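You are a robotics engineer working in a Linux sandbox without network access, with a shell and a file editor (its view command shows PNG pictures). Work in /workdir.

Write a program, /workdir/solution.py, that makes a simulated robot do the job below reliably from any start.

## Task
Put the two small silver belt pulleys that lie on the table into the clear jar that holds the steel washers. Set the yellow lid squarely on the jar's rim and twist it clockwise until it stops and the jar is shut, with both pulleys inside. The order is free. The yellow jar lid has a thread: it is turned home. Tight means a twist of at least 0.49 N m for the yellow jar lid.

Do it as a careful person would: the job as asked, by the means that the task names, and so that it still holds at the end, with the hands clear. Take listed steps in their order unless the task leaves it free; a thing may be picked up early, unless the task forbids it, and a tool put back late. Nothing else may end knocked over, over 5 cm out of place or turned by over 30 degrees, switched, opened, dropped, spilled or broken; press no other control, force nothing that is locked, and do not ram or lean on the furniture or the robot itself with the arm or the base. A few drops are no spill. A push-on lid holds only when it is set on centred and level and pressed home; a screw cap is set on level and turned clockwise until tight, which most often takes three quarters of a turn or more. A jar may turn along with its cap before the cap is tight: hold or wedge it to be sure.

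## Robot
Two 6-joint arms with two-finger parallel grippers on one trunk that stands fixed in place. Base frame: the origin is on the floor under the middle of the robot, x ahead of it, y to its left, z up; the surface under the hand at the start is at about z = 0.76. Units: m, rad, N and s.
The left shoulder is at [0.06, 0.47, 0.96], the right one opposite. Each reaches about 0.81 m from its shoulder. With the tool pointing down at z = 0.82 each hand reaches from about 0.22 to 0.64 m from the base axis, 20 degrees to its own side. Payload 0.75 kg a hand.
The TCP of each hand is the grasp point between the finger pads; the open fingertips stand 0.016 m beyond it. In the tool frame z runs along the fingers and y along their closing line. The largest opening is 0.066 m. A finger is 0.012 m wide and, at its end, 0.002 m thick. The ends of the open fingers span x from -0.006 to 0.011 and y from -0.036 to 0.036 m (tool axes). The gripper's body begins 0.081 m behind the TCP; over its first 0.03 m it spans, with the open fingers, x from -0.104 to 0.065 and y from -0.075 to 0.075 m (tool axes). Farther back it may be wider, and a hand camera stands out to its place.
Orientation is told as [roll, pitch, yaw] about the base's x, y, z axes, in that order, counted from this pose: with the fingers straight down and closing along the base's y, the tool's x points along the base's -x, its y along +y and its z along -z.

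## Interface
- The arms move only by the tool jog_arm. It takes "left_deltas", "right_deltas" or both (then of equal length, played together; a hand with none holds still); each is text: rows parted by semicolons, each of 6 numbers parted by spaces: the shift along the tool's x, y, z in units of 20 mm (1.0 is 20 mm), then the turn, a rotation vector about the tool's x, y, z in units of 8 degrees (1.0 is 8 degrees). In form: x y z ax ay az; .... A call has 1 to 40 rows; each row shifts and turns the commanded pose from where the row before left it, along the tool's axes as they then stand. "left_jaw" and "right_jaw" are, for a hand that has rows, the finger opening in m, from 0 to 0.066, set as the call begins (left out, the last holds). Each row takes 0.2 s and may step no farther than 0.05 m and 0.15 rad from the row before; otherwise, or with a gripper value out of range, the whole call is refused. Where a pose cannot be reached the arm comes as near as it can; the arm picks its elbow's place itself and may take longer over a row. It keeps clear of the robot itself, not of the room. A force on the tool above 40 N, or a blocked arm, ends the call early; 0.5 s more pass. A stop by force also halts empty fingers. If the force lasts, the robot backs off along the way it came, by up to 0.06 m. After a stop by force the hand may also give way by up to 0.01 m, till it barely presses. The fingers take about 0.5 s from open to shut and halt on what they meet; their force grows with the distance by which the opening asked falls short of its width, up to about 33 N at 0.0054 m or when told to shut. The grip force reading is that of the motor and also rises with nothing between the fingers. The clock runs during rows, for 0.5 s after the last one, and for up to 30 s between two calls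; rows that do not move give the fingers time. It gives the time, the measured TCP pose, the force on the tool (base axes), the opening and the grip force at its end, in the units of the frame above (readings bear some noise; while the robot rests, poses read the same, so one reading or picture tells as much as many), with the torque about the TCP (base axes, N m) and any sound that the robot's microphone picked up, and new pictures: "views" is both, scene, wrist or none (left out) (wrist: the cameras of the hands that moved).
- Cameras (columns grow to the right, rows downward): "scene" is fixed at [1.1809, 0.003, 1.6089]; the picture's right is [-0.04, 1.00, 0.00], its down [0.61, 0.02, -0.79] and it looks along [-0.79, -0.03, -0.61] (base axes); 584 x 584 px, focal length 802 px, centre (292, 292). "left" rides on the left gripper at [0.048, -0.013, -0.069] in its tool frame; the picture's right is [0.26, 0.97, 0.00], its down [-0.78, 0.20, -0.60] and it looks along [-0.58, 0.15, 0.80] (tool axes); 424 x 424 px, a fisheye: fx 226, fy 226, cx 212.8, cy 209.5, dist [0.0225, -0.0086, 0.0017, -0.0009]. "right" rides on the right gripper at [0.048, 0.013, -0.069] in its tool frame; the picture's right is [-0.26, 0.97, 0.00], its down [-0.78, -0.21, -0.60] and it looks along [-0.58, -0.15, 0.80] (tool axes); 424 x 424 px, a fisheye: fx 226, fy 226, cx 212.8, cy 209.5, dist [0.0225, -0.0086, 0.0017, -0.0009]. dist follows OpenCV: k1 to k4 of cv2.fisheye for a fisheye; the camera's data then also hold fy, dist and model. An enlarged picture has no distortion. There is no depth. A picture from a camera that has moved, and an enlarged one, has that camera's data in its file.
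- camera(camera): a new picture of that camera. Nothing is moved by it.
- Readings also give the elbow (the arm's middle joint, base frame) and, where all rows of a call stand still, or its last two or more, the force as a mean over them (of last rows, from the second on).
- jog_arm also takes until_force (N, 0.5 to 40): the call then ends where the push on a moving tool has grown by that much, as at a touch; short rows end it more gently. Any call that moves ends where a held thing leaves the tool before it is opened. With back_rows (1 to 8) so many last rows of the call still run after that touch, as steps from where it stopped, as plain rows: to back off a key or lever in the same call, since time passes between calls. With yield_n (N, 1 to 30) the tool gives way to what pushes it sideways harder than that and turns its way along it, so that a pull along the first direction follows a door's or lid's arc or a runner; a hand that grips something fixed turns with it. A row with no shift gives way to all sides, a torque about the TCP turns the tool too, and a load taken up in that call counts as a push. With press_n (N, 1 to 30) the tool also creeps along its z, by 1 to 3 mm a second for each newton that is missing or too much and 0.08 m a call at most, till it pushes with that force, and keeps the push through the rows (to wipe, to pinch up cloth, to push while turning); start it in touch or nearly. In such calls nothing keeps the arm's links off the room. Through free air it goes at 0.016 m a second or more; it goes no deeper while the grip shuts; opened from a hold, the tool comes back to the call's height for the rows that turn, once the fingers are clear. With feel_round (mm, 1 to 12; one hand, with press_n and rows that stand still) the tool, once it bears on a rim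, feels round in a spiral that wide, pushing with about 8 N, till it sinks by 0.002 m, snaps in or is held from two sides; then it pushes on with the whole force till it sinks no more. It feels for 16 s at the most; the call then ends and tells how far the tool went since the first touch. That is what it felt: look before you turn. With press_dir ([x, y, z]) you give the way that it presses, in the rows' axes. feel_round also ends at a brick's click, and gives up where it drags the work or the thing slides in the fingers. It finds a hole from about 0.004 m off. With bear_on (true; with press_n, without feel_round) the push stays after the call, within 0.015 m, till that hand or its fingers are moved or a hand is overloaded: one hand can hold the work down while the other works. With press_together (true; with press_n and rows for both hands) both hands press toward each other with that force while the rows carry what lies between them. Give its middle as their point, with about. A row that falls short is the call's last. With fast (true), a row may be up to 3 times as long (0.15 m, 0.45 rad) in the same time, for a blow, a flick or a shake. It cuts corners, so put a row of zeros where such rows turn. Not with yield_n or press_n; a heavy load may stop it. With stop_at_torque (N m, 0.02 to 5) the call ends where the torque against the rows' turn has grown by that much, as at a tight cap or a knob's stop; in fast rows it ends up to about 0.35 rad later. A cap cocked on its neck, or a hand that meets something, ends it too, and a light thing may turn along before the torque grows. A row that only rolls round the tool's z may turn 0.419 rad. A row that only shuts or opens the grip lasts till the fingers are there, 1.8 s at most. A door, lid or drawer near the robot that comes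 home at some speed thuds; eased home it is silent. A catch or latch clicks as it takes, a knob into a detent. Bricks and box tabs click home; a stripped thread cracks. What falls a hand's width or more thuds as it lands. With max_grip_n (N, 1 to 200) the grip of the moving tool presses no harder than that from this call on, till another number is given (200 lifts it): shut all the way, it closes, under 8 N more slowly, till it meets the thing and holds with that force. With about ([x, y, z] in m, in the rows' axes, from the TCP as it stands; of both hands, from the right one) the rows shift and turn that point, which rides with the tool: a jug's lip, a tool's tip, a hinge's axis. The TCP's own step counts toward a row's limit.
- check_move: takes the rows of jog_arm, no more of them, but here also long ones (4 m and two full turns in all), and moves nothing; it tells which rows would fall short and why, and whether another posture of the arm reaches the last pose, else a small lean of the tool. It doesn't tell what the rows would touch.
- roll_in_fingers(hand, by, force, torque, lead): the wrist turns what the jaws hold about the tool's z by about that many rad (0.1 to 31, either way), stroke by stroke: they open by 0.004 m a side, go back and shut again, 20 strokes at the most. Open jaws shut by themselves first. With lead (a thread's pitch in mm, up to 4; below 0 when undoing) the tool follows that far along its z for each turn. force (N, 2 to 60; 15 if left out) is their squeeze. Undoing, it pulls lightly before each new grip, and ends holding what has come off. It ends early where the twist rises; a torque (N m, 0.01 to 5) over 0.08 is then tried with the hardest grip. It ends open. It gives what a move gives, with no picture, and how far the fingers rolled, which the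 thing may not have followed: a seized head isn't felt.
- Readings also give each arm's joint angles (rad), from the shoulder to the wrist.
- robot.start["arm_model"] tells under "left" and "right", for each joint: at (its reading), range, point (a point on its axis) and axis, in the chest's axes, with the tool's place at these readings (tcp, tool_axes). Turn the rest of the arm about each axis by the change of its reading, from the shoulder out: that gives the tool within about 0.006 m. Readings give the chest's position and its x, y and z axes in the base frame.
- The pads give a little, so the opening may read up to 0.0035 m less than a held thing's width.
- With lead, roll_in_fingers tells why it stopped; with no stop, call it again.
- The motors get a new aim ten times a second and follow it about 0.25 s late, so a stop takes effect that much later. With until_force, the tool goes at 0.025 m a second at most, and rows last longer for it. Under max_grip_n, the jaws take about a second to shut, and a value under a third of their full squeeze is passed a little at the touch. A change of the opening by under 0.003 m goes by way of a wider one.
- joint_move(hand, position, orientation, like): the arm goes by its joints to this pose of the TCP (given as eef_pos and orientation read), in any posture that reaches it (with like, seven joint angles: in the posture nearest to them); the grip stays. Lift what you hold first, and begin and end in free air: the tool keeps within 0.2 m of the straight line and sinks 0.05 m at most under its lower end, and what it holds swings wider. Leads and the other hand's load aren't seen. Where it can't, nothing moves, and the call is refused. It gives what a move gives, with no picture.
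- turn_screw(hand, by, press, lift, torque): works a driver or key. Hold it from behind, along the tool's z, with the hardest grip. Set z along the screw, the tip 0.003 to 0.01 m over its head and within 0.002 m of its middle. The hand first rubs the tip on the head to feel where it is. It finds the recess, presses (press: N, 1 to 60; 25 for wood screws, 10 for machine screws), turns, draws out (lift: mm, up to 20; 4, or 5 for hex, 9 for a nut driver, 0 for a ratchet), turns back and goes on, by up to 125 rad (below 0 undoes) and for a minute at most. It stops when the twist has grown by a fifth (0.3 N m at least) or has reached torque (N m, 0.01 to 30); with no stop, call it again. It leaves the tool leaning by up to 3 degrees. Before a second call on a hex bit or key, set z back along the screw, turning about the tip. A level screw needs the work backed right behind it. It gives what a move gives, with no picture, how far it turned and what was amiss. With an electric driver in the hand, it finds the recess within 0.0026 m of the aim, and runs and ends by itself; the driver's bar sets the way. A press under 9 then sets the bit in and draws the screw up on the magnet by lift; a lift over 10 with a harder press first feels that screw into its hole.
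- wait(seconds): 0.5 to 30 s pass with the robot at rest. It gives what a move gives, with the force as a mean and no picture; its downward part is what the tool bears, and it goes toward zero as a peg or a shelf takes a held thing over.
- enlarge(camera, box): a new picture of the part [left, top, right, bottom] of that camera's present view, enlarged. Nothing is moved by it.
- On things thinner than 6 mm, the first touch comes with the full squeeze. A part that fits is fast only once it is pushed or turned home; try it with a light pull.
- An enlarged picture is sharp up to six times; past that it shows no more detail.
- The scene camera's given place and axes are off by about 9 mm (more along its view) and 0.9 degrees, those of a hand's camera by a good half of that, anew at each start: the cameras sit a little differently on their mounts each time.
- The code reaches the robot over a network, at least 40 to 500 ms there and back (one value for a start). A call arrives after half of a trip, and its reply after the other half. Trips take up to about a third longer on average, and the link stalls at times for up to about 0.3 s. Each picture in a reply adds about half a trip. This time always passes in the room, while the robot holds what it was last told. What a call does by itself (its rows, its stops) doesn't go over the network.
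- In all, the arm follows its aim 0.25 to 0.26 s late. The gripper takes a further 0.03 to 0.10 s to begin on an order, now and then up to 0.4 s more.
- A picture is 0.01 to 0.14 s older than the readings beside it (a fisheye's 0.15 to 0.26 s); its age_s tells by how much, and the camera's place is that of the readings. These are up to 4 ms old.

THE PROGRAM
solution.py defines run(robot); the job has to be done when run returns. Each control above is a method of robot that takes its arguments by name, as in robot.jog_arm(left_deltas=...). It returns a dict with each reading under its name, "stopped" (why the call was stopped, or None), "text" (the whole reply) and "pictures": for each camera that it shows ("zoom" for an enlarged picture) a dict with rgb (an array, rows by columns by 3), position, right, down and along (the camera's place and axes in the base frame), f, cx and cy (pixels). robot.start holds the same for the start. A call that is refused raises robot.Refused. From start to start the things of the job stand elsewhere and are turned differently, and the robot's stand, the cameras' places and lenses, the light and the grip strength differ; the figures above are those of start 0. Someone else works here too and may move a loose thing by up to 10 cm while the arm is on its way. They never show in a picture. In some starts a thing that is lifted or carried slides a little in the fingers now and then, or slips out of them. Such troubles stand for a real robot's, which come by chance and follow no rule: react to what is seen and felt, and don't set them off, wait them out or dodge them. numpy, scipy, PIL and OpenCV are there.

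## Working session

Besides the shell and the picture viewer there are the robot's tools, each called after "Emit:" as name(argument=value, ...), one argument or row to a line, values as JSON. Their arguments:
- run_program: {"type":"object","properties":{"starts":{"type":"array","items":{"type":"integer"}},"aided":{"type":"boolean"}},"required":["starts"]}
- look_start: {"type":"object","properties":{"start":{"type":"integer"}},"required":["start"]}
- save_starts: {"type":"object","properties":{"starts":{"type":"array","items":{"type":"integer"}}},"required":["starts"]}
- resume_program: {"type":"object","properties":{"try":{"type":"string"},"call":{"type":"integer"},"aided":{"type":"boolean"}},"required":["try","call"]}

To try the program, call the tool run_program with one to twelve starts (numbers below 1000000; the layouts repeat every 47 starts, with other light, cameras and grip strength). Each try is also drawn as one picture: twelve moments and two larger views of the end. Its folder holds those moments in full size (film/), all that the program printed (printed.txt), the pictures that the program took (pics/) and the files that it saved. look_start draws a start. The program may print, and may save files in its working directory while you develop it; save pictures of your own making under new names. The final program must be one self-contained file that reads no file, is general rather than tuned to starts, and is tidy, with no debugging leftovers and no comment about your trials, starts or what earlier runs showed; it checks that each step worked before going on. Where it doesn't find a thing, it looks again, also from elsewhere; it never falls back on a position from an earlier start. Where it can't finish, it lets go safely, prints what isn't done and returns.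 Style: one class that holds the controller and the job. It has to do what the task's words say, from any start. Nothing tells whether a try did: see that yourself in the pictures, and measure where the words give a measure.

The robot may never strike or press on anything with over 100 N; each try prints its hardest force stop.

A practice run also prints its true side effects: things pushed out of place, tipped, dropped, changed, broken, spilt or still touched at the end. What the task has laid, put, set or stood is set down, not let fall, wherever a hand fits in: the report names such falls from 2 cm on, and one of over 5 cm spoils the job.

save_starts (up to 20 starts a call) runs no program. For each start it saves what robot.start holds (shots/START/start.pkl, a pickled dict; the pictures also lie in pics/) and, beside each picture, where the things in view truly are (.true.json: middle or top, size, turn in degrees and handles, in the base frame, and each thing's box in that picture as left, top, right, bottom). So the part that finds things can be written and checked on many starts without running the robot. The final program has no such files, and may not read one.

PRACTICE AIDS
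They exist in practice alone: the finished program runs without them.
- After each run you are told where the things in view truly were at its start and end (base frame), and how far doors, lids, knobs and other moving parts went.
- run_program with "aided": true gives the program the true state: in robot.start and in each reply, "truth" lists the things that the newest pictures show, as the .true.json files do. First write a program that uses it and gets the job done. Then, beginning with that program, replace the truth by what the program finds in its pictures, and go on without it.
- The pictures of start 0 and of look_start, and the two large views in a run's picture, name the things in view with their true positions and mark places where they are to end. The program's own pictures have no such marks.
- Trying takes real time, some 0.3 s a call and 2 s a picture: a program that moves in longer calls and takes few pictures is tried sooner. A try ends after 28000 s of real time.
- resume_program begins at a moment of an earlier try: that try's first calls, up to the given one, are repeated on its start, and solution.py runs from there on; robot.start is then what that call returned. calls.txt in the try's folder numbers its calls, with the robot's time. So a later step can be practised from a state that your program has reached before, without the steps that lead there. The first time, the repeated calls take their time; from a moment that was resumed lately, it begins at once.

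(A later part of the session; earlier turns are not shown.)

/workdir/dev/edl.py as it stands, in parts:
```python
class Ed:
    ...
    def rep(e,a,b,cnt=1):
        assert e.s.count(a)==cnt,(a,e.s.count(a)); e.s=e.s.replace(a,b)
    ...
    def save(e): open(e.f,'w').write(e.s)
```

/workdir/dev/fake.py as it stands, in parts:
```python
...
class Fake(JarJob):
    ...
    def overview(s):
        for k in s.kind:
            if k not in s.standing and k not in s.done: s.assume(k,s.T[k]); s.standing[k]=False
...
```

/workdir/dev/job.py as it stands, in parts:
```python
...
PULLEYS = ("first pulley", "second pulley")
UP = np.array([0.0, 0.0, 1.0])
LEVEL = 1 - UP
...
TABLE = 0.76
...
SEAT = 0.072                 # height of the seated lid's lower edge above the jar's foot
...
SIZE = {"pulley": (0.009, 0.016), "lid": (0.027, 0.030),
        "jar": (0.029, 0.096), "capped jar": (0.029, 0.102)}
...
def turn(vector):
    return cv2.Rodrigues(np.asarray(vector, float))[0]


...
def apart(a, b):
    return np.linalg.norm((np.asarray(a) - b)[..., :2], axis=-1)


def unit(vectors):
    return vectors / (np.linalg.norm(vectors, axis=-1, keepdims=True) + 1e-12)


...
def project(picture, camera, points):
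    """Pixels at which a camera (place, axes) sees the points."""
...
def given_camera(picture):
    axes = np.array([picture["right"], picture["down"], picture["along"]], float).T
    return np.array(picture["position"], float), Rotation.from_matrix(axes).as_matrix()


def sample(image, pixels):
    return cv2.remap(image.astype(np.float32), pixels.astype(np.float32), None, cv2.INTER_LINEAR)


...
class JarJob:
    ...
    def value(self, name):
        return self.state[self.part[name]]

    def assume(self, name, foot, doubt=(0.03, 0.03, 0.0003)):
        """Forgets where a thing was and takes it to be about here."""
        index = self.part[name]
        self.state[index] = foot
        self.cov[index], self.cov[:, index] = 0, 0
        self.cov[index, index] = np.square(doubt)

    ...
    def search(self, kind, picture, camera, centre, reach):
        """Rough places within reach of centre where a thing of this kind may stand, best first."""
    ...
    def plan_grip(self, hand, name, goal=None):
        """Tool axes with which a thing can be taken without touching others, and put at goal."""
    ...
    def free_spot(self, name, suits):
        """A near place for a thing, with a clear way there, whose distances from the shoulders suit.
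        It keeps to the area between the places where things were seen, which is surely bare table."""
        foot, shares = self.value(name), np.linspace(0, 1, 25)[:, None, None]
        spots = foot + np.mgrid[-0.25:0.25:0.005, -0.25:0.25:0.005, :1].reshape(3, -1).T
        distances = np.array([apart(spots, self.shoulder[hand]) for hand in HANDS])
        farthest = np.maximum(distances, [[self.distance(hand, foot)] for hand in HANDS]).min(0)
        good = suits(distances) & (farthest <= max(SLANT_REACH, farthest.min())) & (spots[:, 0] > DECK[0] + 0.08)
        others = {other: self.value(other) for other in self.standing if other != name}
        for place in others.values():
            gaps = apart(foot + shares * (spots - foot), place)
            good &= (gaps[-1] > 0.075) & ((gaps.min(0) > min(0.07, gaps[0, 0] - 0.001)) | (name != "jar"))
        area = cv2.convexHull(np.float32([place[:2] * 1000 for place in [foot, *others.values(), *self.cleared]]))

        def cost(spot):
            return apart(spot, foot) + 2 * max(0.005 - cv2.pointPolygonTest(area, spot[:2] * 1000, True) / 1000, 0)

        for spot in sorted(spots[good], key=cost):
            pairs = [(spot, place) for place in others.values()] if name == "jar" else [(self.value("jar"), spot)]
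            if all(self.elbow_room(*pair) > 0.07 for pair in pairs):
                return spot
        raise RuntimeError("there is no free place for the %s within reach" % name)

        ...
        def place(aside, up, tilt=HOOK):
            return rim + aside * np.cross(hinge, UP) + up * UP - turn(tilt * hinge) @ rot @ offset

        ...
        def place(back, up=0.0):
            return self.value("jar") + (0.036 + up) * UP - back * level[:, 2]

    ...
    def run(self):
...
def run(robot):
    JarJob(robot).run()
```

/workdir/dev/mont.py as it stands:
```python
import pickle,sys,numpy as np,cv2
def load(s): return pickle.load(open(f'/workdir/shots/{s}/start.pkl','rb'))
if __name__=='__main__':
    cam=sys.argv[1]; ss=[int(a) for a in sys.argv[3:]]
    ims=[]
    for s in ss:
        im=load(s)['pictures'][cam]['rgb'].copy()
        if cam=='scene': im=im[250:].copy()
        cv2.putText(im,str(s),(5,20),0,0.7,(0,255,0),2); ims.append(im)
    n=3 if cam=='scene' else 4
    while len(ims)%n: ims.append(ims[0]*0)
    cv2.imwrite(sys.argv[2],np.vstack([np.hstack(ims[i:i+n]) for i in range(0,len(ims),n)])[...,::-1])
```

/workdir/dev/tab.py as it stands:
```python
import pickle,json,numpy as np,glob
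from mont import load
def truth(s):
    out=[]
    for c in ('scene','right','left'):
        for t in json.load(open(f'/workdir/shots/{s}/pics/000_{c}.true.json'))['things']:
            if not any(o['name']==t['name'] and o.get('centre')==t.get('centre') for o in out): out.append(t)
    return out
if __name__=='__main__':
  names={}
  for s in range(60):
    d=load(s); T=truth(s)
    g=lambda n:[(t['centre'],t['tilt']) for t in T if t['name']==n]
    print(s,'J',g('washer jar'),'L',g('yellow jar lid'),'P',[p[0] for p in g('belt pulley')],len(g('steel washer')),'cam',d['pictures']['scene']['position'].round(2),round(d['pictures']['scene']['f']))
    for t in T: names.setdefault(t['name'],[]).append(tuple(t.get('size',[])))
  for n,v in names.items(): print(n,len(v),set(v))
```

View /workdir/dev/m.png

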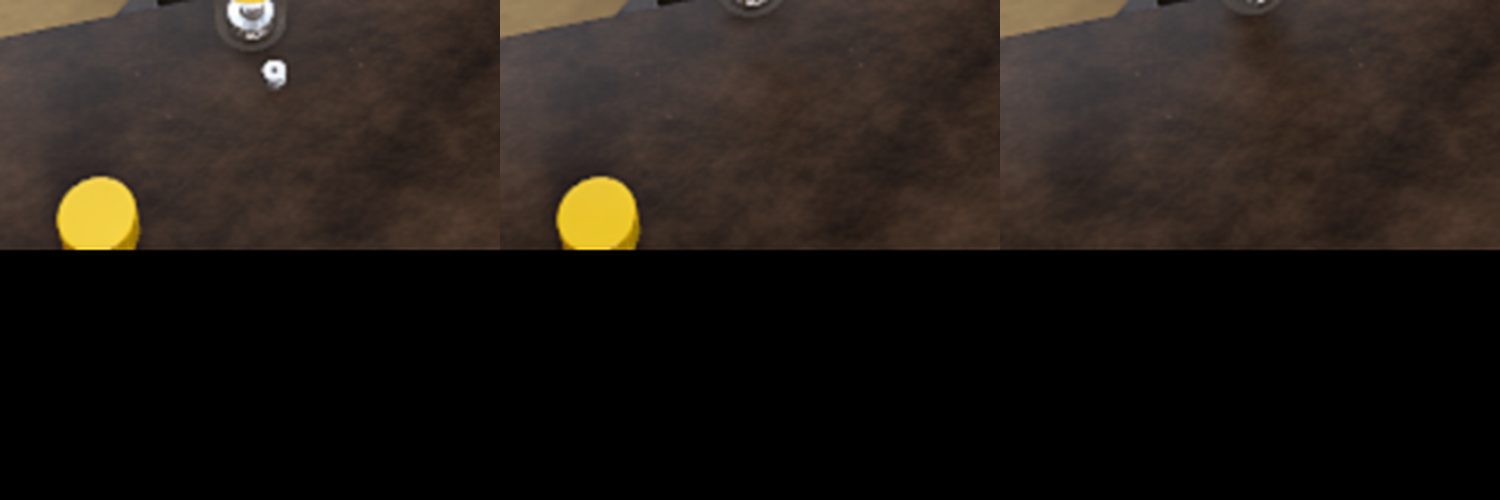

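```bash
cd /workdir/dev; python3 -c "
from PIL import Image
a=Image.open('../runs/027_start137/film/07_205s.png'); b=Image.open('../runs/027_start137/film/06_163s.png'); c=Image.open('../runs/027_start137/film/04_97s.png'); print(a.size)
box=(240,210,370,340)
m=Image.new('RGB',(1500,1000))
for i,x in enumerate((c,b,a)): m.paste(x.crop(box).resize((500,500),Image.LANCZOS),(500*i,0))
import glob
fs=sorted(glob.glob('../runs/027_start137/pics/1[0-6]*_*.png')); print([f.split('/')[-1] for f in fs])
for i,f in enumerate([f for f in fs if 'right' in f][-5:][::2]): m.paste(Image.open(f).resize((500,500)),(500*i,500)); print(f)
m.save('m.png')
"; grep -v " nd \| mv " ../runs/027_start137/trace.txt | sed -n '1,/> cap/p' | cut -c1-170 | tail -62
```

```text
(640, 400)
['101_right.png', '102_zoom.png', '106_right.png', '107_zoom.png', '135_right.png', '136_zoom.png', '139_right.png', '140_zoom.png', '144_right.png', '145_zoom.png', '158_right.png', '159_zoom.png', '163_right.png', '164_zoom.png']
../runs/027_start137/pics/135_right.png
../runs/027_start137/pics/144_right.png
../runs/027_start137/pics/163_right.png
      plan z [ 0.2188 -0.1383 -0.9659] x [-0.8164  0.5162 -0.2588]
 51  61.1 > take left first pulley
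 55  64.6    see l first pulley zoom  True [0.5672 0.15   0.7601] rel [-0.2 -0.6 -0.2]
 55  64.6 > lower left [0.5648 0.1515 0.781 ]
      = lower 0.00022558364000957454
       [0.5655 0.1512 0.7808] z[12.5 -8.9] F[-10.5, 6.3, 4.9] T[0.0, -0.22, 0.01] o0.0156
 68  79.2    see l jar zoom  True [ 0.3677 -0.0318  0.7601] rel [0.5 1.1 0.9]
 68  79.2    see l second pulley fish  True [ 0.4249 -0.0264  0.7601] rel [-0.  -0.1 -0. ]
 72  81.7    see l jar zoom  True [ 0.3677 -0.0315  0.7602] rel [-0.7  0.4  0.4]
 72  81.7    see l second pulley fish  True [ 0.4248 -0.0261  0.7601] rel [-0.  -0.1 -0. ]
 72  81.7 > lower left [ 0.3674 -0.0309  0.8692]
      = lower -0.001006992199397927
 80  91.8 > stow second pulley
 80  91.8 > locate jar
 80  91.8 > locate second pulley
 80  91.8 > locate lid
 80  91.8 > free_spot jar
      = free_spot [ 0.3377 -0.0215  0.7602]
 80  91.8 > shift jar [ 0.3377 -0.0215  0.7602]
 80  91.8 > fetch right jar [ 0.3377 -0.0215  0.7602]
 80  91.8 > survey right jar
      errors [  2.  -1.  -0. -43.  27.  38.   3.   3.  -2.  -6.   5.   7. -11.   6.  -8.]
 86 101.8    see r jar zoom  True [ 0.3678 -0.0315  0.7602] rel [ 0.2 -0.2 -0.1]
 86 101.8    see r lid fish  True [ 0.5112 -0.1728  0.76  ] rel [ 0.   0.2 -0. ]
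 86 101.8    see r second pulley fish  True [ 0.425  -0.026   0.7601] rel [-0.  0.  0.]
 86 101.8 > plan_grip right jar [ 0.3377 -0.0215  0.7602]
      plan z [ 0.  0. -1.] x [-0.5745 -0.8185  0.    ]
 86 101.8 > take right jar
 90 104.6    see r jar zoom  True [ 0.3677 -0.0312  0.7602] rel [0.6 0.7 0.4]
 90 104.6    see r lid fish  True [ 0.5106 -0.1729  0.76  ] rel [-0.1 -0.2 -0.1]
 90 104.6    see r second pulley fish  True [ 0.4248 -0.0259  0.7601] rel [ 0.  -0.1 -0.1]
 90 104.6 > lower right [ 0.3676 -0.0312  0.8512]
      = lower -0.001322422496379816
       [ 0.3666 -0.0314  0.8496] z[ 0.3 -0.1] F[-4.9, -7.6, 1.9] T[0.33, -0.41, 0.03] o0.0465
 99 113.6 > set_down right [ 0.3377 -0.0215  0.7602] 0.018
102 117.2 > lower right [ 0.337  -0.0219  0.8299]
      = lower 0.01985545769992436
111 124.7 > let_go right 0.066
       [ 0.3353 -0.0249  0.8504] z[0.3 0.1] F[-7.9, -13.1, -2.8] T[0.42, -0.16, 0.01] o0.0662
116 129.2    see r jar zoom  True [ 0.336  -0.0239  0.7601] rel [-1.8 -2.5 -0.3]
116 129.2    see r lid fish  True [ 0.5112 -0.1726  0.76  ] rel [0.  0.1 0.1]
116 129.2    see r second pulley fish  True [ 0.4252 -0.0256  0.7601] rel [ 0. -0. -0.]
116 129.2 > fetch right second pulley
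116 129.2 > survey right second pulley
      errors [  4.  -1.   4. -46.  19.  39.   3.   2.  -1.  -6.   5.   7. -11.   5.  -8.]
118 131.3    see r jar fish  True [ 0.3361 -0.0237  0.7601] rel [ 0.3 -0.1 -0.2]
118 131.3    see r lid fish  True [ 0.511  -0.1726  0.76  ] rel [-0.   0.1  0. ]
119 131.3    see r second pulley zoom  True [ 0.4256 -0.0255  0.7602] rel [-0.4  0.5 -0. ]
119 131.3 > plan_grip right second pulley
      plan z [-0.1484  0.3957 -0.9063] x [ 0.3183 -0.8486 -0.4226]
119 131.3 > take right second pulley
123 137.3    see r second pulley zoom  True [ 0.4255 -0.0257  0.76  ] rel [-0.5  0.  -1.2]
123 137.3 > lower right [ 0.4271 -0.03    0.7811]
      = lower 3.3074366044383297e-05
       [ 0.4278 -0.031   0.7808] z[-8.7 23.3] F[-4.6, -3.8, 5.2] T[-0.25, 0.33, 0.21] o0.0160
136 153.2    see r jar zoom  True [ 0.3369 -0.0239  0.7602] rel [0.  0.1 0.1]
136 153.2    see r lid fish  True [ 0.5115 -0.1727  0.76  ] rel [-0.   0.1  0. ]
140 155.8    see r jar zoom  True [ 0.3369 -0.024   0.7602] rel [ 0.1 -0.3  0.3]
140 155.8    see r lid fish  True [ 0.5116 -0.1727  0.76  ] rel [-0.  0. -0.]
140 155.8 > lower right [ 0.3372 -0.0235  0.8695]
      = lower -0.0005675581908846095
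149 166.5 > cap
```

View /workdir/dev/m.png

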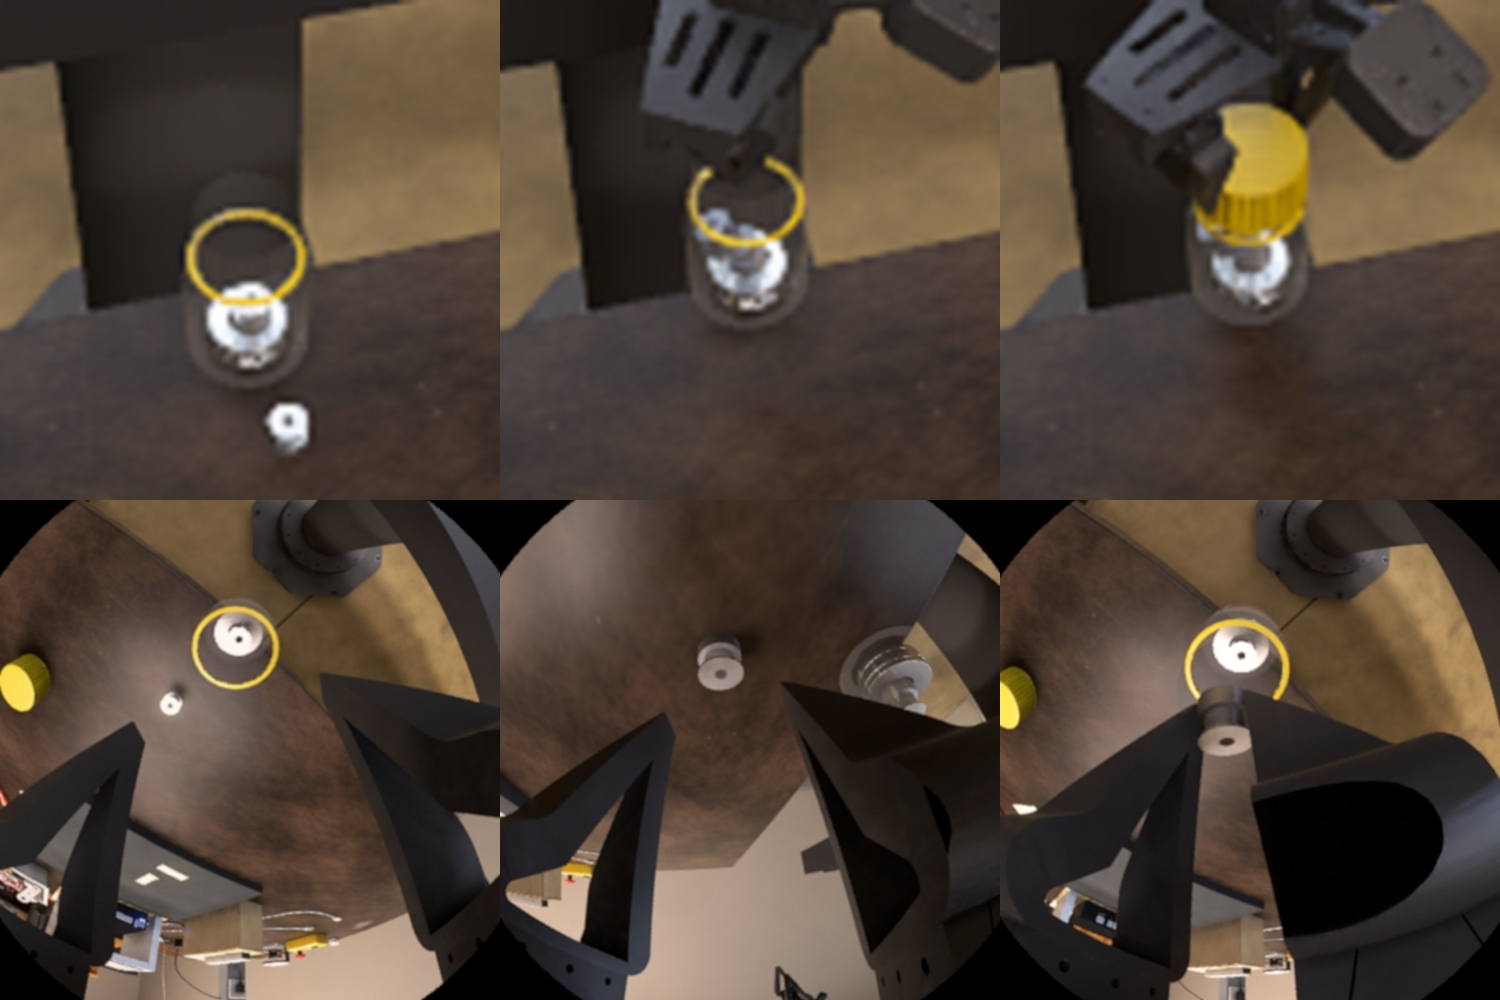

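```bash
cd /workdir/dev; cat fake.py; grep -h -B3 "= free_spot" ../runs/02[4-7]_*/trace.txt | grep "free_spot" | paste - - | cut -c1-120 | head -40; grep -c "= free_spot" ../runs/02[4-7]_*/trace.txt | grep -v ":0" | sed 's/.*start//; s/.trace.txt//' | tr '\n' ' '
```

```text
import sys,numpy as np
from job import *
from tab import truth
from mont import load
np.set_printoptions(precision=3,suppress=True,linewidth=200)
class R:
    class Refused(Exception): pass
class Fake(JarJob):
    def __init__(s,n,seed):
        r=R(); r.start=load(n); JarJob.__init__(s,r); s.notes=[]; s.rng=np.random.default_rng(seed*100+n)
        T=truth(n); g=lambda nm:[np.r_[t['centre'][:2],TABLE] for t in T if t['name']==nm]
        s.T={'jar':g('washer jar')[0],PULLEYS[0]:g('belt pulley')[0],PULLEYS[1]:g('belt pulley')[1]}
        if seed%2: s.T[PULLEYS[0]],s.T[PULLEYS[1]]=s.T[PULLEYS[1]],s.T[PULLEYS[0]]
        L=g('yellow jar lid')
        if not L:
            p=r.start['pictures']['scene']; c=given_camera(p); J=s.search('jar',p,c,s.T['jar'],0.08)
            L=[s.search('lid',p,c,s.T['jar'],0.4)[0]+(s.T['jar']-J[0] if J else 0)]; s.notes.append('L%s'%L[0][:2])
        s.T['lid']=L[0]
        if seed>1:
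            k=list(s.T)[s.rng.integers(4)]
            while 1:
                p=s.T[k]+np.r_[unit(s.rng.normal(size=2))*s.rng.uniform(.03,.1),0]
                if min(apart(p,q) for kk,q in s.T.items() if kk!=k)>0.07 and s.distance(s.nearest_hand(p),p)<0.68 and p[0]>0.25: break
            s.T[k]=p; s.notes.append('moved %s %s'%(k[:3],p[:2]))
        s.j0=s.T['jar'].copy(); s.lifts=0; s.ctx=''
    def lead(s,h,p): return np.zeros(6)
    def fit_mount(s,*a): pass
    def prepare(s):
        for h in HANDS: s.park(h)
        s.overview()
    def flag(s,t):
        if t not in s.notes: s.notes.append(t)
    def jog(s,hand,poses=(),rest=0,jaw=None,**o):
        if jaw is not None: s.reading=dict(s.reading,**{hand+'_opening':max(jaw,0.0) if jaw>0 else 0.02})
        for p,r in poses:
            q=s.inverse(hand,p,r,s.joints[hand]); a=s.arm[hand]
            if np.minimum(q-a['range'][:,0],a['range'][:,1]-q).min()<0.01: s.flag('RANGE%d@%s'%(np.minimum(q-a['range'][:,0],a['range'][:,1]-q).argmin(),s.ctx))
            d=np.linalg.norm(p-WRIST_TO_TCP*r[:,2]-s.shoulder[hand])
            if d>WRIST_REACH+0.008: s.flag('FAR%.3f@%s'%(round(d,2),s.ctx))
            s.joints[hand]=q; s.command[hand]=p,r
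            if not s.held[hand] or True:
                g=s.clearance(p,r,0.04,[k for k in s.standing if apart(s.value(k),p+0.02*r[:,2])<0.03])
                if g<0.004: s.flag('GAP@%s'%s.ctx)
    def swing_to(s,h,q):
        s.joints[h]=q; s.command[h]=s.forward(h,q)[:2]
    def overview(s):
        for k in s.kind:
            if k not in s.standing and k not in s.done: s.assume(k,s.T[k]); s.standing[k]=False
    def look(s,h,t):
        if any(x and x.name==t for x in s.held.values()): s.standing[t]=True; return True
        for k in {t,*s.standing}:
            if apart(s.T[k],s.tool(h)[0])<0.25: s.assume(k,s.T[k]); s.standing[k]=True
        return t in s.standing
    def require_grip(s,*a): pass
    def check_hold(s,h): return True
    def lower(s,h,pos):
        d={'set_down':0.02,'slip_on':0.012}.get(sys._getframe(1).f_code.co_name,0)
        s.move(h,pos+d*UP); return d
    def wring(s,h,o):
        s.notes.append('q6 %.1f'%s.joints[h][5]); s.nudge(h,spin=0.4*UP)
    def take(s,h,n,rot):
        s.notes.append('%s:%s%d'%(h[0],n[:3],np.degrees(np.arccos(-rot[2,2]-1e-9))+.5)); JarJob.take(s,h,n,rot)
    def let_go(s,h,o):
        H=s.held[h]; p,r=s.tool(h); f=p+r@H.offset
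        if H.name in('jar',) and apart(f,s.T[H.name])>0.005: s.notes.append('(%.0fcm)'%(100*apart(f,s.T[H.name])))
        s.T[H.name]=np.r_[f[:2],TABLE]; JarJob.let_go(s,h,o)
def ctx(n):
    def f(s,*a,**k):
        old=s.ctx; s.ctx=n
        try: return getattr(JarJob,n)(s,*a,**k)
        finally: s.ctx=old
    return f
for n in 'stow cap slip_on thread offer hold_jar set_down look_from_above tighten fetch'.split(): setattr(Fake,n,ctx(n))
if __name__=='__main__':
    import io,contextlib
    for seed in map(int,sys.argv[1].split(',')):
        for n in (map(int,sys.argv[3:]) if sys.argv[3:] else range(47)):
            j=Fake(n,seed); b=io.StringIO()
            with contextlib.redirect_stdout(b): j.run()
            out=' | '.join(dict.fromkeys(l for l in b.getvalue().split('\n') if l and not l.startswith('Done')))
            line=' '.join(j.notes)+' '+out
            if sys.argv[2]=='all' or out or '@' in line: print(seed,n,line)
 92  91.6 > free_spot jar	      = free_spot [0.5834 0.5358 0.7601]
 35  49.3 > free_spot first pulley	      = free_spot [0.4296 0.0453 0.7599]
 98 140.0 > free_spot second pulley	      = free_spot [0.3924 0.0698 0.7601]
165 234.9 > free_spot jar	      = free_spot [ 0.4284 -0.0931  0.7602]
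134 129.3 > free_spot jar	      = free_spot [0.3822 0.0538 0.7601]
 90  94.2 > free_spot jar	      = free_spot [0.5795 0.3801 0.7604]
156 162.5 > free_spot jar	      = free_spot [0.5798 0.5277 0.76  ]
 99  96.3 > free_spot jar	      = free_spot [ 0.3998 -0.0671  0.7606]
 88  85.1 > free_spot jar	      = free_spot [0.3964 0.0669 0.7601]
 90  89.5 > free_spot jar	      = free_spot [ 0.3878 -0.0569  0.7602]
 23  22.7 > free_spot first pulley	      = free_spot [0.4723 0.0124 0.76  ]
 99 111.5 > free_spot second pulley	      = free_spot [0.4672 0.015  0.7601]
168 190.1 > free_spot jar	      = free_spot [ 0.453  -0.1209  0.7605]
101 114.7 > free_spot lid	      = free_spot [ 0.3898 -0.0727  0.76  ]
 61  66.0 > free_spot jar	      = free_spot [0.5515 0.6015 0.7603]
 89  96.3 > free_spot jar	      = free_spot [ 0.4226 -0.0863  0.7602]
113 114.4 > free_spot jar	      = free_spot [0.3927 0.0614 0.7601]
 89 105.5 > free_spot jar	      = free_spot [0.3648 0.0394 0.7601]
103 134.8 > free_spot jar	      = free_spot [ 0.384  -0.0542  0.7601]
126 185.2 > free_spot jar	      = free_spot [ 0.4431 -0.1078  0.7605]
 35  47.0 > free_spot jar	      = free_spot [0.3683 0.048  0.76  ]
 80  91.8 > free_spot jar	      = free_spot [ 0.3377 -0.0215  0.7602]
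101 109.9 > free_spot jar	      = free_spot [0.4491 0.1179 0.76  ]
131 138.1 > free_spot lid	      = free_spot [ 0.4666 -0.0126  0.76  ]
115 113.7 > free_spot jar	      = free_spot [0.413  0.079  0.7605]
106 120.3 > free_spot jar	      = free_spot [ 0.4327 -0.0978  0.7603]
102:1 106:3 107:1 108:2 111:1 112:1 114:1 121:3 125:1 126:1 128:1 131:1 132:1 133:1 134:1 136:1 137:1 140:2 143:1 146:1 
```

```bash
cd /workdir/dev; cat > spots.py <<'E'
import sys,io,contextlib
from fake import *
from multiprocessing import Pool
class F2(Fake):
    def free_spot(s,name,suits):
        pts=[s.value(name)]+[s.value(o) for o in s.standing if o!=name]+s.cleared
        sp=Fake.free_spot(s,name,suits)
        area=cv2.convexHull(np.float32([p[:2]*1000 for p in pts]))
        s.spots.append((name,s.value(name).copy(),sp,cv2.pointPolygonTest(area,sp[:2]*1000,True),area)); return sp
def one(a):
    seed,n=a
    j=F2(n,seed); j.spots=[]; b=io.StringIO()
    with contextlib.redirect_stdout(b): j.run()
    out=' | '.join(dict.fromkeys(l for l in b.getvalue().split('\n') if l and not l.startswith('Done')))
    return seed,n,j.spots,j.notes,out
if __name__=='__main__':
    res=Pool(8).map(one,[(s,n) for s in map(int,sys.argv[1].split(',')) for n in range(47)])
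    ims=[]
    for seed,n,spots,notes,out in res:
        if any(x[3]<float(sys.argv[2]) for x in spots) or out or any('@' in x for x in notes):
            print(seed,n,*['%s %s->%s in%.0f'%(x[0][:3],x[1][:2],x[2][:2],x[3]) for x in spots],[x for x in notes if '@' in x or 'moved' in x],out)
            if not spots: continue
            p=load(n)['pictures']['scene']; c=given_camera(p); j=Fake(n,0)
            J=j.search('jar',p,c,j.T['jar'],0.08); off=J[0]-j.T['jar'] if J else 0*UP
            st=np.arange(-0.25,0.25,0.001); ce=spots[0][1]
            feet=ce+off+np.stack(np.broadcast_arrays(st[:,None],st,0),-1)
            im=sample(p['rgb'],project(p,c,feet)).astype(np.uint8).copy()
            px=lambda f:(int((f[1]-ce[1]+.25)*1000),int((f[0]-ce[0]+.25)*1000))
            for x in spots:
                cv2.circle(im,px(x[2]),29 if x[0] in('jar','lid') else 9,(255,0,0),2); cv2.line(im,px(x[1]),px(x[2]),(255,0,0),1)
                cv2.polylines(im,[np.int32([px(a/1000) for a in x[4][:,0]])],True,(0,255,0),1)
            cv2.putText(im,'%d/%d'%(seed,n),(5,30),0,1,(255,255,255),2); ims.append(cv2.resize(im,(300,300),interpolation=cv2.INTER_AREA))
    ims=ims[:20]
    while len(ims)%5: ims.append(ims[0]*0)
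    if ims: cv2.imwrite('m.png',np.vstack([np.hstack(ims[i:i+5]) for i in range(0,len(ims),5)])[...,::-1])
E
nproc; time python3 spots.py 0 1000
```

```text
2
0 0 jar [ 0.483 -0.128]->[ 0.433 -0.098] in34 [] 
0 2 jar [0.466 0.022]->[0.411 0.077] in14 [] 
0 5 jar [ 0.497 -0.035]->[ 0.432 -0.1  ] in-6 [] 
0 6 jar [0.34  0.004]->[0.35  0.029] in-9 [] 
0 8 jar [0.657 0.515]->[0.582 0.545] in2 [] 
0 12 fir [0.541 0.188]->[0.426 0.048] in30 sec [0.358 0.172]->[0.398 0.067] in8 jar [ 0.475 -0.084]->[ 0.435 -0.099] in-4 [] 
0 13 jar [0.395 0.04 ]->[0.385 0.055] in26 [] 
0 14 jar [0.608 0.4  ]->[0.578 0.385] in-33 [] 
0 17 jar [ 0.442 -0.02 ]->[ 0.397 -0.065] in35 [] 
0 18 jar [0.459 0.009]->[0.394 0.064] in11 [] 
0 20 jar [ 0.416 -0.011]->[ 0.381 -0.051] in27 [] 
0 27 fir [0.472 0.195]->[0.462 0.02 ] in-20 sec [0.468 0.113]->[0.463 0.018] in0 jar [ 0.52  -0.037]->[ 0.45  -0.117] in-45 [] 
0 31 lid [ 0.41 -0.12]->[ 0.385 -0.075] in17 [] 
0 32 jar [0.542 0.633]->[0.557 0.598] in57 [] 
0 34 jar [ 0.456 -0.007]->[ 0.421 -0.087] in7 [] 
0 37 jar [0.388 0.034]->[0.403 0.069] in2 [] 
0 38 jar [0.408 0.019]->[0.378 0.049] in7 [] 
0 39 jar [ 0.392 -0.026]->[ 0.387 -0.056] in-23 [] 
0 40 jar [ 0.479 -0.083]->[ 0.434 -0.098] in26 [] 
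0 42 jar [0.364 0.071]->[0.354 0.051] in-18 [] 
0 43 jar [ 0.365 -0.03 ]->[ 0.335 -0.02 ] in-32 [] 
0 46 jar [ 0.483 -0.008]->[0.448 0.112] in3 lid [ 0.56 -0.12]->[ 0.46  -0.015] in-24 [] 
real	0m23.026s
user	0m43.964s
sys	0m0.471s
```

View /workdir/dev/m.png

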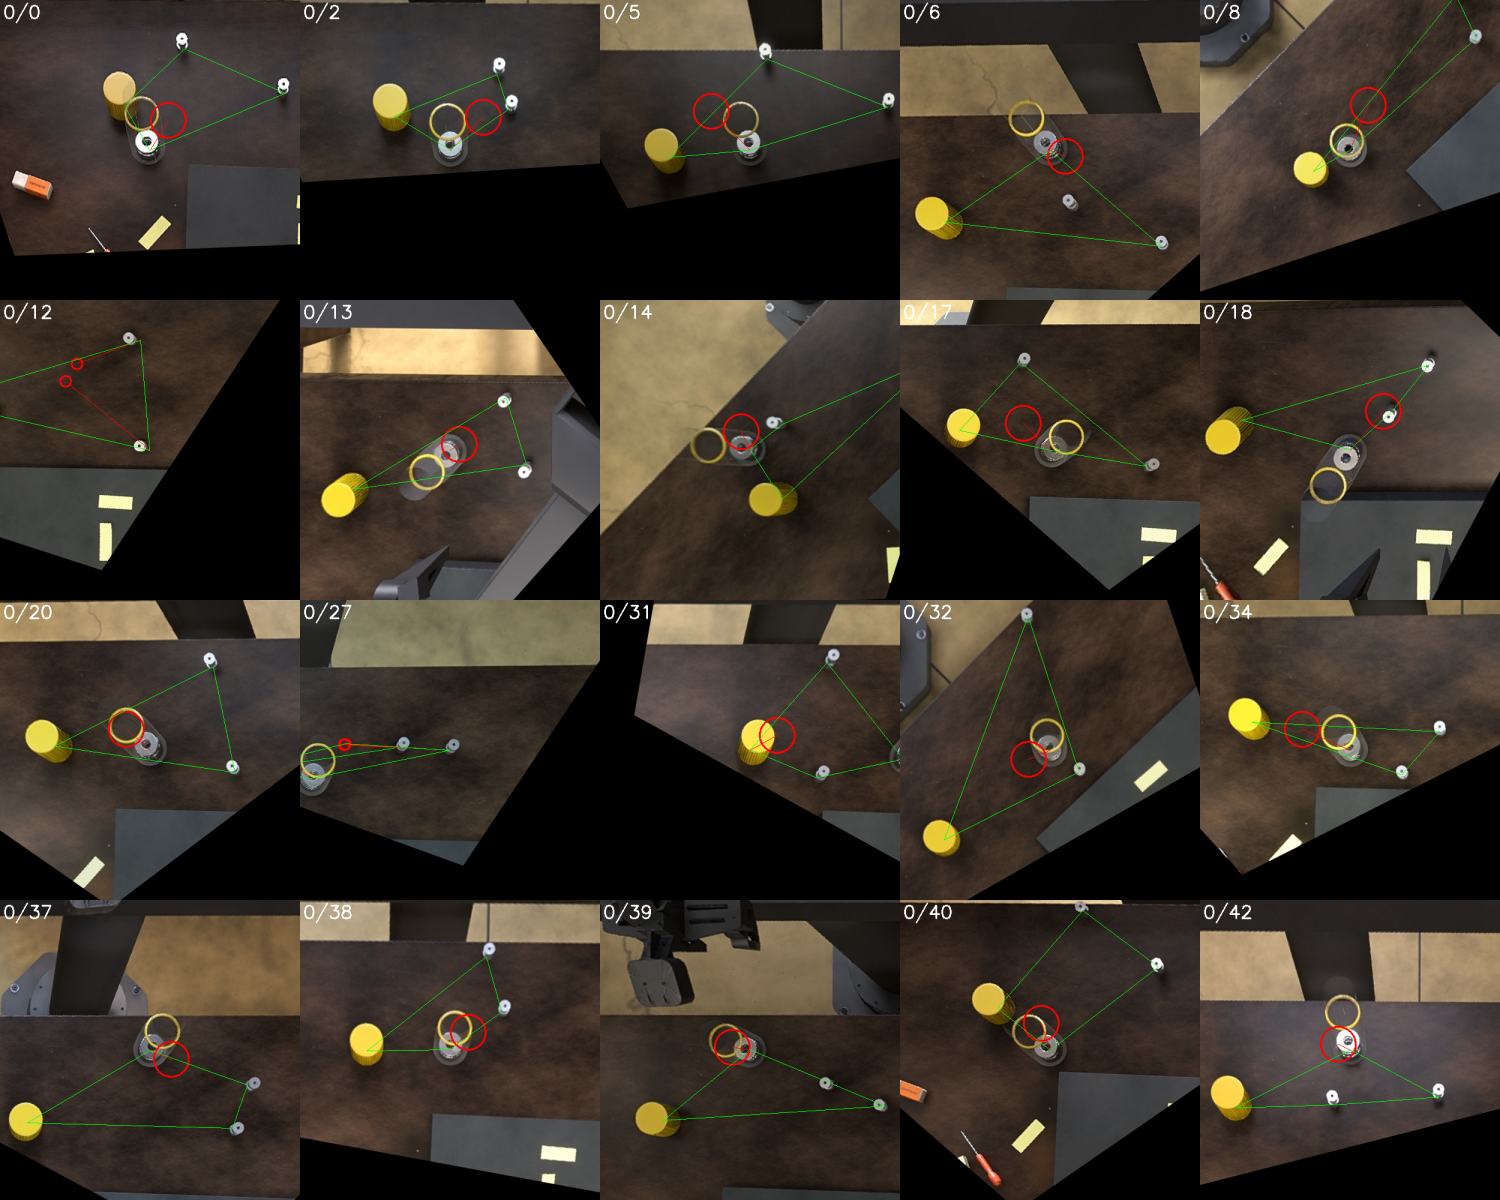

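```bash
cd /workdir/dev; cat > edges.py <<'E'
from fake import *
import pickle
E={}; ims=[]
for n in range(47):
    p=load(n)['pictures']['scene']; c=given_camera(p); j=Fake(n,0)
    J=j.search('jar',p,c,j.T['jar'],0.08); off=J[0]-j.T['jar'] if J else 0*UP
    P=np.array(list(j.T.values())); m=P.mean(0); a0=np.arctan2(m[1],m[0]); best=(0,)
    img=np.log(p['rgb'].astype(np.float32).mean(2)+20); one=np.ones_like(img)
    for a in (np.radians(np.arange(-2,2.1,1)) if abs(a0)<0.4 else a0+np.radians(np.arange(-14,14.1,1))):
        nn=np.array([np.cos(a),np.sin(a),0]); t=np.cross(UP,nn)
        d0=(P@nn).min(); ds=np.arange(d0-0.22,d0,0.001); ts=m@t+np.arange(-0.4,0.4,0.004)
        pts=ds[:,None,None]*nn+ts[None,:,None]*t+UP*TABLE+off
        px=project(p,c,pts); im=sample(img,px); ok=sample(one,px)>0.99
        g=((im[:-6]-im[6:]).clip(-.4,.4)*(ok[:-6]&ok[6:])).sum(1)
        if g.max()>best[0]: best=(g.max(),a,ds[g.argmax()+3],nn)
    _,a,d,nn=best; E[n]=(nn,d)
    print(n,'score %.0f ang %.0f mean-dir %.0f edge %.3f'%(best[0],np.degrees(a),np.degrees(a0),d),'margins',np.round((P@nn-d)*1000))
pickle.dump(E,open('edges.pkl','wb'))
E
python3 edges.py
```

```text
0 score 52 ang 0 mean-dir -10 edge 0.231 margins [252. 157.  84. 179.]
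1 score 63 ang 0 mean-dir 3 edge 0.131 margins [271. 302. 124. 279.]
2 score 43 ang 0 mean-dir 6 edge 0.222 margins [244. 119. 177. 188.]
3 score 76 ang 46 mean-dir 48 edge 0.630 margins [ 36. 171. 192. 179.]
4 score 72 ang 45 mean-dir 45 edge 0.630 margins [ 82. 265. 140. 179.]
5 score 54 ang 0 mean-dir -1 edge 0.333 margins [164.  93.  13. 177.]
6 score 49 ang 1 mean-dir 2 edge 0.281 margins [ 59. 223. 153. 176.]
7 score 65 ang -45 mean-dir -49 edge 0.632 margins [194. 127. 159. 178.]
8 score 75 ang 45 mean-dir 47 edge 0.634 margins [194. 212. 136. 176.]
9 score 53 ang 0 mean-dir -6 edge 0.232 margins [125. 147. 202. 178.]
10 score 53 ang -1 mean-dir 5 edge 0.225 margins [103. 106. 127. 188.]
11 score 59 ang 45 mean-dir 53 edge 0.635 margins [218. 151. 153. 177.]
12 score 51 ang 1 mean-dir 3 edge 0.147 margins [327. 397. 214. 310.]
13 score 46 ang 0 mean-dir 8 edge 0.268 margins [127. 152.  39. 192.]
14 score 67 ang 46 mean-dir 41 edge 0.631 margins [ 79. 195.  88. 174.]
15 score 57 ang 1 mean-dir -4 edge 0.231 margins [156. 233. 147. 176.]
16 score 51 ang -1 mean-dir 3 edge 0.333 margins [ 46. 119. 137. 180.]
17 score 57 ang 0 mean-dir -4 edge 0.124 margins [318. 345. 172. 286.]
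18 score 50 ang 1 mean-dir 2 edge 0.209 margins [250. 111. 188. 198.]
19 score 80 ang 45 mean-dir 49 edge 0.634 margins [ 70. 206. 138. 175.]
20 score 69 ang 1 mean-dir 2 edge 0.101 margins [315. 355. 178. 306.]
21 score 56 ang 46 mean-dir 47 edge 0.632 margins [187. 163.  33. 178.]
22 score 44 ang -45 mean-dir -44 edge 0.632 margins [ 42. 164.  79. 180.]
23 score 46 ang -1 mean-dir -6 edge 0.328 margins [ 31. 113. 176. 185.]
24 score 6 ang 31 mean-dir 39 edge 0.302 margins [ 50. 245. 271. 120.]
25 score 30 ang 47 mean-dir 49 edge 0.632 margins [ 37. 239.  98. 176.]
26 score 53 ang 1 mean-dir 1 edge 0.282 margins [ 51. 185. 110. 176.]
27 score 52 ang 1 mean-dir 3 edge 0.334 margins [185. 141. 136. 173.]
28 score 61 ang 0 mean-dir 1 edge 0.128 margins [266. 318. 182. 282.]
29 score 72 ang -1 mean-dir 1 edge 0.121 margins [256. 284. 198. 291.]
30 score 50 ang 0 mean-dir -4 edge 0.332 margins [ 40. 171. 188. 178.]
31 score 66 ang 0 mean-dir 1 edge 0.088 margins [337. 369. 177. 322.]
32 score 63 ang 45 mean-dir 48 edge 0.636 margins [195. 255.  12. 177.]
33 score 43 ang 46 mean-dir 52 edge 0.636 margins [ 44. 105. 158. 172.]
34 score 45 ang 1 mean-dir 1 edge 0.232 margins [224. 266. 195. 175.]
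35 score 52 ang -45 mean-dir -57 edge 0.638 margins [226. 236.  74. 172.]
36 score 68 ang 1 mean-dir -2 edge 0.126 margins [203. 284. 191. 281.]
37 score 71 ang 0 mean-dir 7 edge 0.333 margins [ 55. 114. 186. 177.]
38 score 59 ang -1 mean-dir 3 edge 0.228 margins [180. 116.  24. 184.]
39 score 60 ang 0 mean-dir 3 edge 0.336 margins [ 56. 149. 113. 174.]
40 score 70 ang 0 mean-dir -7 edge 0.121 margins [358. 220. 126. 289.]
41 score 47 ang 0 mean-dir 0 edge 0.138 margins [193. 230. 319. 322.]
42 score 52 ang 0 mean-dir 7 edge 0.282 margins [ 82. 173. 161. 178.]
43 score 63 ang -1 mean-dir -4 edge 0.328 margins [ 37. 189.  94. 184.]
44 score 55 ang 0 mean-dir 5 edge 0.281 margins [ 90. 215. 225. 179.]
45 score 56 ang 45 mean-dir 46 edge 0.635 margins [ 77. 256.  27. 177.]
46 score 38 ang -1 mean-dir 7 edge 0.380 margins [103.  43.  24. 182.]
```

```bash
cd /workdir/dev; cat edl.py; python3 - <<'E'
from edl import *
e=Ed()
e.rep('''        It keeps to the area between the places where things were seen, which is surely bare table."""''',
'''        It keeps to the area between the places where things were seen, which is surely bare table,
        and above all no nearer to the robot than those, for that way lies the table's edge."""''')
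e.rep('''        area = cv2.convexHull(np.float32([place[:2] * 1000 for place in [foot, *others.values(), *self.cleared]]))

        def cost(spot):
            return apart(spot, foot) + 2 * max(0.005 - cv2.pointPolygonTest(area, spot[:2] * 1000, True) / 1000, 0)
''','''        seen = np.array([foot, *others.values(), *self.cleared])
        area = cv2.convexHull(np.float32(seen[:, :2] * 1000))
        outward = np.transpose([turn(UP * angle) @ unit(seen.mean(0) * LEVEL) for angle in (-0.2, 0, 0.2)])
        brink = np.minimum(foot @ outward, (seen @ outward).min(0) + 0.025)

        def cost(spot):
            outside = max(0.005 - cv2.pointPolygonTest(area, spot[:2] * 1000, True) / 1000, 0)
            return apart(spot, foot) + 2 * outside + 20 * max(0, *(brink - spot @ outward))
''')
e.save()
s=open('fake.py').read()
s=s.replace("        if seed>1:\n","        m=np.mean(list(s.T.values()),0); a=np.round(np.arctan2(m[1],m[0])/(np.pi/4))*np.pi/4*(np.hypot(*m[:2])>0.65); s.nn=np.array([np.cos(a),np.sin(a),0]); s.edge=s.T['lid']@s.nn-0.178\n        if seed>1:\n")
s=s.replace("and p[0]>0.25: break","and p[0]>0.25 and p@s.nn-s.edge>SIZE[s.kind[k]][0] : break")
open('fake.py','w').write(s)
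s=open('spots.py').read()
s=s.replace("cv2.pointPolygonTest(area,sp[:2]*1000,True),area))","cv2.pointPolygonTest(area,sp[:2]*1000,True),area,1000*(sp@s.nn-s.edge)))").replace("in%.0f'%(x[0][:3],x[1][:2],x[2][:2],x[3])","in%.0f edge%.0f'%(x[0][:3],x[1][:2],x[2][:2],x[3],x[5])").replace("any(x[3]<float(sys.argv[2]) for","any(x[5]<float(sys.argv[2]) or x[5]>240 for")
open('spots.py','w').write(s)
E
python3 spots.py 0 1000; python3 -c "
from fake import *
j=Fake(24,0); print(j.T,j.nn,j.edge)"
```

```text
class Ed:
    def __init__(e,f='job.py'): e.f=f; e.s=open(f).read()
    def rep(e,a,b,cnt=1):
        assert e.s.count(a)==cnt,(a,e.s.count(a)); e.s=e.s.replace(a,b)
    def between(e,a,b,new):
        i=e.s.index(a); k=e.s.index(b,i); e.s=e.s[:i]+new+e.s[k:]
    def save(e): open(e.f,'w').write(e.s)
0 0 jar [ 0.483 -0.128]->[ 0.433 -0.098] in34 edge201 [] 
0 2 jar [0.466 0.022]->[0.411 0.077] in14 edge179 [] 
0 5 jar [ 0.497 -0.035]->[ 0.432 -0.1  ] in-6 edge100 [] 
0 6 jar [0.34  0.004]->[0.35  0.029] in-9 edge68 [] 
0 8 jar [0.657 0.515]->[0.577 0.56 ] in10 edge171 [] 
0 12 fir [0.541 0.188]->[0.426 0.048] in30 edge144 sec [0.358 0.172]->[0.398 0.067] in8 edge116 jar [ 0.475 -0.084]->[0.415 0.081] in29 edge133 [] 
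0 13 jar [0.395 0.04 ]->[0.385 0.055] in26 edge103 [] 
0 14 jar [0.608 0.4  ]->[0.573 0.525] in35 edge146 [] 
0 17 jar [ 0.442 -0.02 ]->[ 0.397 -0.065] in35 edge165 [] 
0 18 jar [0.459 0.009]->[0.394 0.064] in11 edge162 [] 
0 20 jar [ 0.416 -0.011]->[ 0.381 -0.051] in27 edge149 [] 
0 27 fir [0.472 0.195]->[0.462 0.02 ] in-20 edge130 sec [0.468 0.113]->[0.463 0.018] in0 edge131 jar [ 0.52  -0.037]->[0.42  0.093] in-46 edge88 [] 
0 31 lid [ 0.41 -0.12]->[ 0.385 -0.075] in17 edge153 [] 
0 32 jar [0.542 0.633]->[0.557 0.598] in57 edge183 [] 
0 34 jar [ 0.456 -0.007]->[0.446 0.113] in8 edge214 lid [ 0.41 -0.17]->[ 0.43  -0.045] in14 edge198 [] 
0 37 jar [0.388 0.034]->[0.403 0.069] in2 edge71 [] 
0 38 jar [0.408 0.019]->[0.378 0.049] in7 edge146 [] 
0 39 jar [ 0.392 -0.026]->[ 0.417 -0.081] in-16 edge85 [] 
0 40 jar [ 0.479 -0.083]->[ 0.434 -0.098] in26 edge202 [] 
0 42 jar [0.364 0.071]->[0.459 0.146] in-11 edge177 lid [ 0.46 -0.12]->[ 0.435 -0.04 ] in14 edge153 [] 
0 43 jar [ 0.365 -0.03 ]->[ 0.4  -0.15] in-62 edge68 [] 
0 46 jar [ 0.483 -0.008]->[0.448 0.112] in3 edge66 lid [ 0.56 -0.12]->[ 0.46  -0.015] in-24 edge78 [] 
{'jar': array([0.296, 0.191, 0.76 ]), 'first pulley': array([0.368, 0.451, 0.76 ]), 'second pulley': array([0.413, 0.426, 0.76 ]), 'lid': array([0.413, 0.132, 0.76 ])} [1. 0. 0.] 0.23470187102873658
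```

```bash
cd /workdir/dev; time python3 spots.py 1,2,3,4,5,6,7,8,9 36
```

```text
2 11 jar [0.538 0.76 ]->[0.513 0.74 ] in21 edge251 ['moved jar [0.538 0.76 ]'] 
7 18 jar [0.459 0.009]->[0.424 0.089] in7 edge192 ['moved sec [0.4  0.18]'] Trouble: the lid is out of the right hand's reach | Not done: the lid isn't on the jar; the lid isn't screwed down; the lid isn't tight; the jar isn't seen standing in its place
7 34 jar [ 0.456 -0.007]->[0.481 0.153] in4 edge249 lid [ 0.41 -0.17]->[ 0.44  -0.035] in4 edge208 ['moved fir [0.478 0.192]'] 
real	3m31.429s
user	6m53.544s
sys	0m1.623s
```

```bash
cd /workdir/dev; python3 - <<'E'
from edl import *
e=Ed()
e.rep("(seen @ outward).min(0) + 0.025)","(seen @ outward).min(0) + 0.015)")
e.rep("20 * max(0, *(brink","10 * max(0, *(brink")
e.save()
E
cat > t_reach.py <<'E'
from fake import *
j=Fake(18,0); j.overview()
for k in PULLEYS: j.standing.pop(k)
sh=j.shoulder['right']
for lid in ([0.41,-0.2],[0.41,-0.12],[0.33,-0.25],[0.51,-0.2],[0.56,-0.12]):
    row=[]
    for d in (0.6,0.62,0.63,0.64,0.65,0.66,0.67):
        jar=np.array([0.424,sh[1]+np.sqrt(d*d-(0.424-sh[0])**2),TABLE]); j.assume('jar',jar); j.assume('lid',lid+[TABLE])
        try: r=j.plan_grip('right','lid',jar+SEAT*UP); row.append(int(np.degrees(np.arccos(-r[2,2]))+.5))
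        except RuntimeError: row.append(None)
    print(lid,row)
E
python3 t_reach.py; python3 spots.py 0 1000; python3 fake.py 0 all | grep -o "^0 [0-9]* \|[lr]:lid[0-9]*" | tr '\n' ' '
```

```text
[0.41, -0.2] [20, 25, 25, 30, 35, 50, None]
[0.41, -0.12] [20, 25, 25, 30, 35, 35, None]
[0.33, -0.25] [20, 25, 25, 40, None, None, None]
[0.51, -0.2] [20, 25, 25, 30, 30, 35, 35]
[0.56, -0.12] [20, 25, 25, 30, 30, 35, 35]
0 0 jar [ 0.483 -0.128]->[ 0.433 -0.098] in34 edge201 [] 
0 2 jar [0.466 0.022]->[0.411 0.077] in14 edge179 [] 
0 5 jar [ 0.497 -0.035]->[ 0.432 -0.1  ] in-6 edge100 [] 
0 6 jar [0.34  0.004]->[0.35  0.029] in-9 edge68 [] 
0 8 jar [0.657 0.515]->[0.582 0.545] in2 edge164 [] 
0 12 fir [0.541 0.188]->[0.426 0.048] in30 edge144 sec [0.358 0.172]->[0.398 0.067] in8 edge116 jar [ 0.475 -0.084]->[0.405 0.071] in16 edge123 [] 
0 13 jar [0.395 0.04 ]->[0.385 0.055] in26 edge103 [] 
0 14 jar [0.608 0.4  ]->[0.573 0.525] in35 edge146 [] 
0 17 jar [ 0.442 -0.02 ]->[ 0.397 -0.065] in35 edge165 [] 
0 18 jar [0.459 0.009]->[0.394 0.064] in11 edge162 [] 
0 20 jar [ 0.416 -0.011]->[ 0.381 -0.051] in27 edge149 [] 
0 27 fir [0.472 0.195]->[0.462 0.02 ] in-20 edge130 sec [0.468 0.113]->[0.463 0.018] in0 edge131 jar [ 0.52  -0.037]->[0.42  0.088] in-46 edge88 [] 
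0 31 lid [ 0.41 -0.12]->[ 0.385 -0.075] in17 edge153 [] 
0 32 jar [0.542 0.633]->[0.557 0.598] in57 edge183 [] 
0 34 jar [ 0.456 -0.007]->[ 0.426 -0.092] in11 edge194 [] 
0 37 jar [0.388 0.034]->[0.403 0.069] in2 edge71 [] 
0 38 jar [0.408 0.019]->[0.378 0.049] in7 edge146 [] 
0 39 jar [ 0.392 -0.026]->[ 0.417 -0.081] in-16 edge85 [] 
0 40 jar [ 0.479 -0.083]->[ 0.434 -0.098] in26 edge202 [] 
0 42 jar [0.364 0.071]->[0.459 0.146] in-11 edge177 lid [ 0.46 -0.12]->[ 0.43  -0.045] in7 edge148 [] 
0 43 jar [ 0.365 -0.03 ]->[ 0.4  -0.15] in-62 edge68 [] 
0 46 jar [ 0.483 -0.008]->[0.448 0.112] in3 edge66 lid [ 0.56 -0.12]->[ 0.46  -0.015] in-24 edge78 [] 
0 0  r:lid5 0 1  r:lid5 0 2  l:lid35 0 3  l:lid10 0 4  l:lid25 0 5  r:lid5 0 6  r:lid10 0 7  r:lid0 0 8  l:lid30 0 9  r:lid5 0 10  r:lid0 0 11  l:lid10 0 12  r:lid30 0 13  r:lid20 0 14  l:lid30 0 15  r:lid5 0 16  r:lid20 0 17  r:lid5 0 18  r:lid25 0 19  l:lid30 0 20  r:lid0 0 21  l:lid25 0 22  r:lid0 0 23  r:lid10 0 24  l:lid0 0 25  l:lid25 0 26  r:lid15 0 27  r:lid35 0 28  r:lid5 0 29  r:lid5 0 30  r:lid0 0 31  r:lid0 l:lid25 0 32  l:lid25 0 33  l:lid10 0 34  r:lid5 0 35  r:lid0 0 36  r:lid0 0 37  r:lid30 0 38  r:lid20 0 39  r:lid0 0 40  r:lid5 0 41  r:lid0 0 42  r:lid10 l:lid25 0 43  r:lid0 0 44  r:lid20 0 45  l:lid25 0 46  r:lid20 l:lid35 
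```

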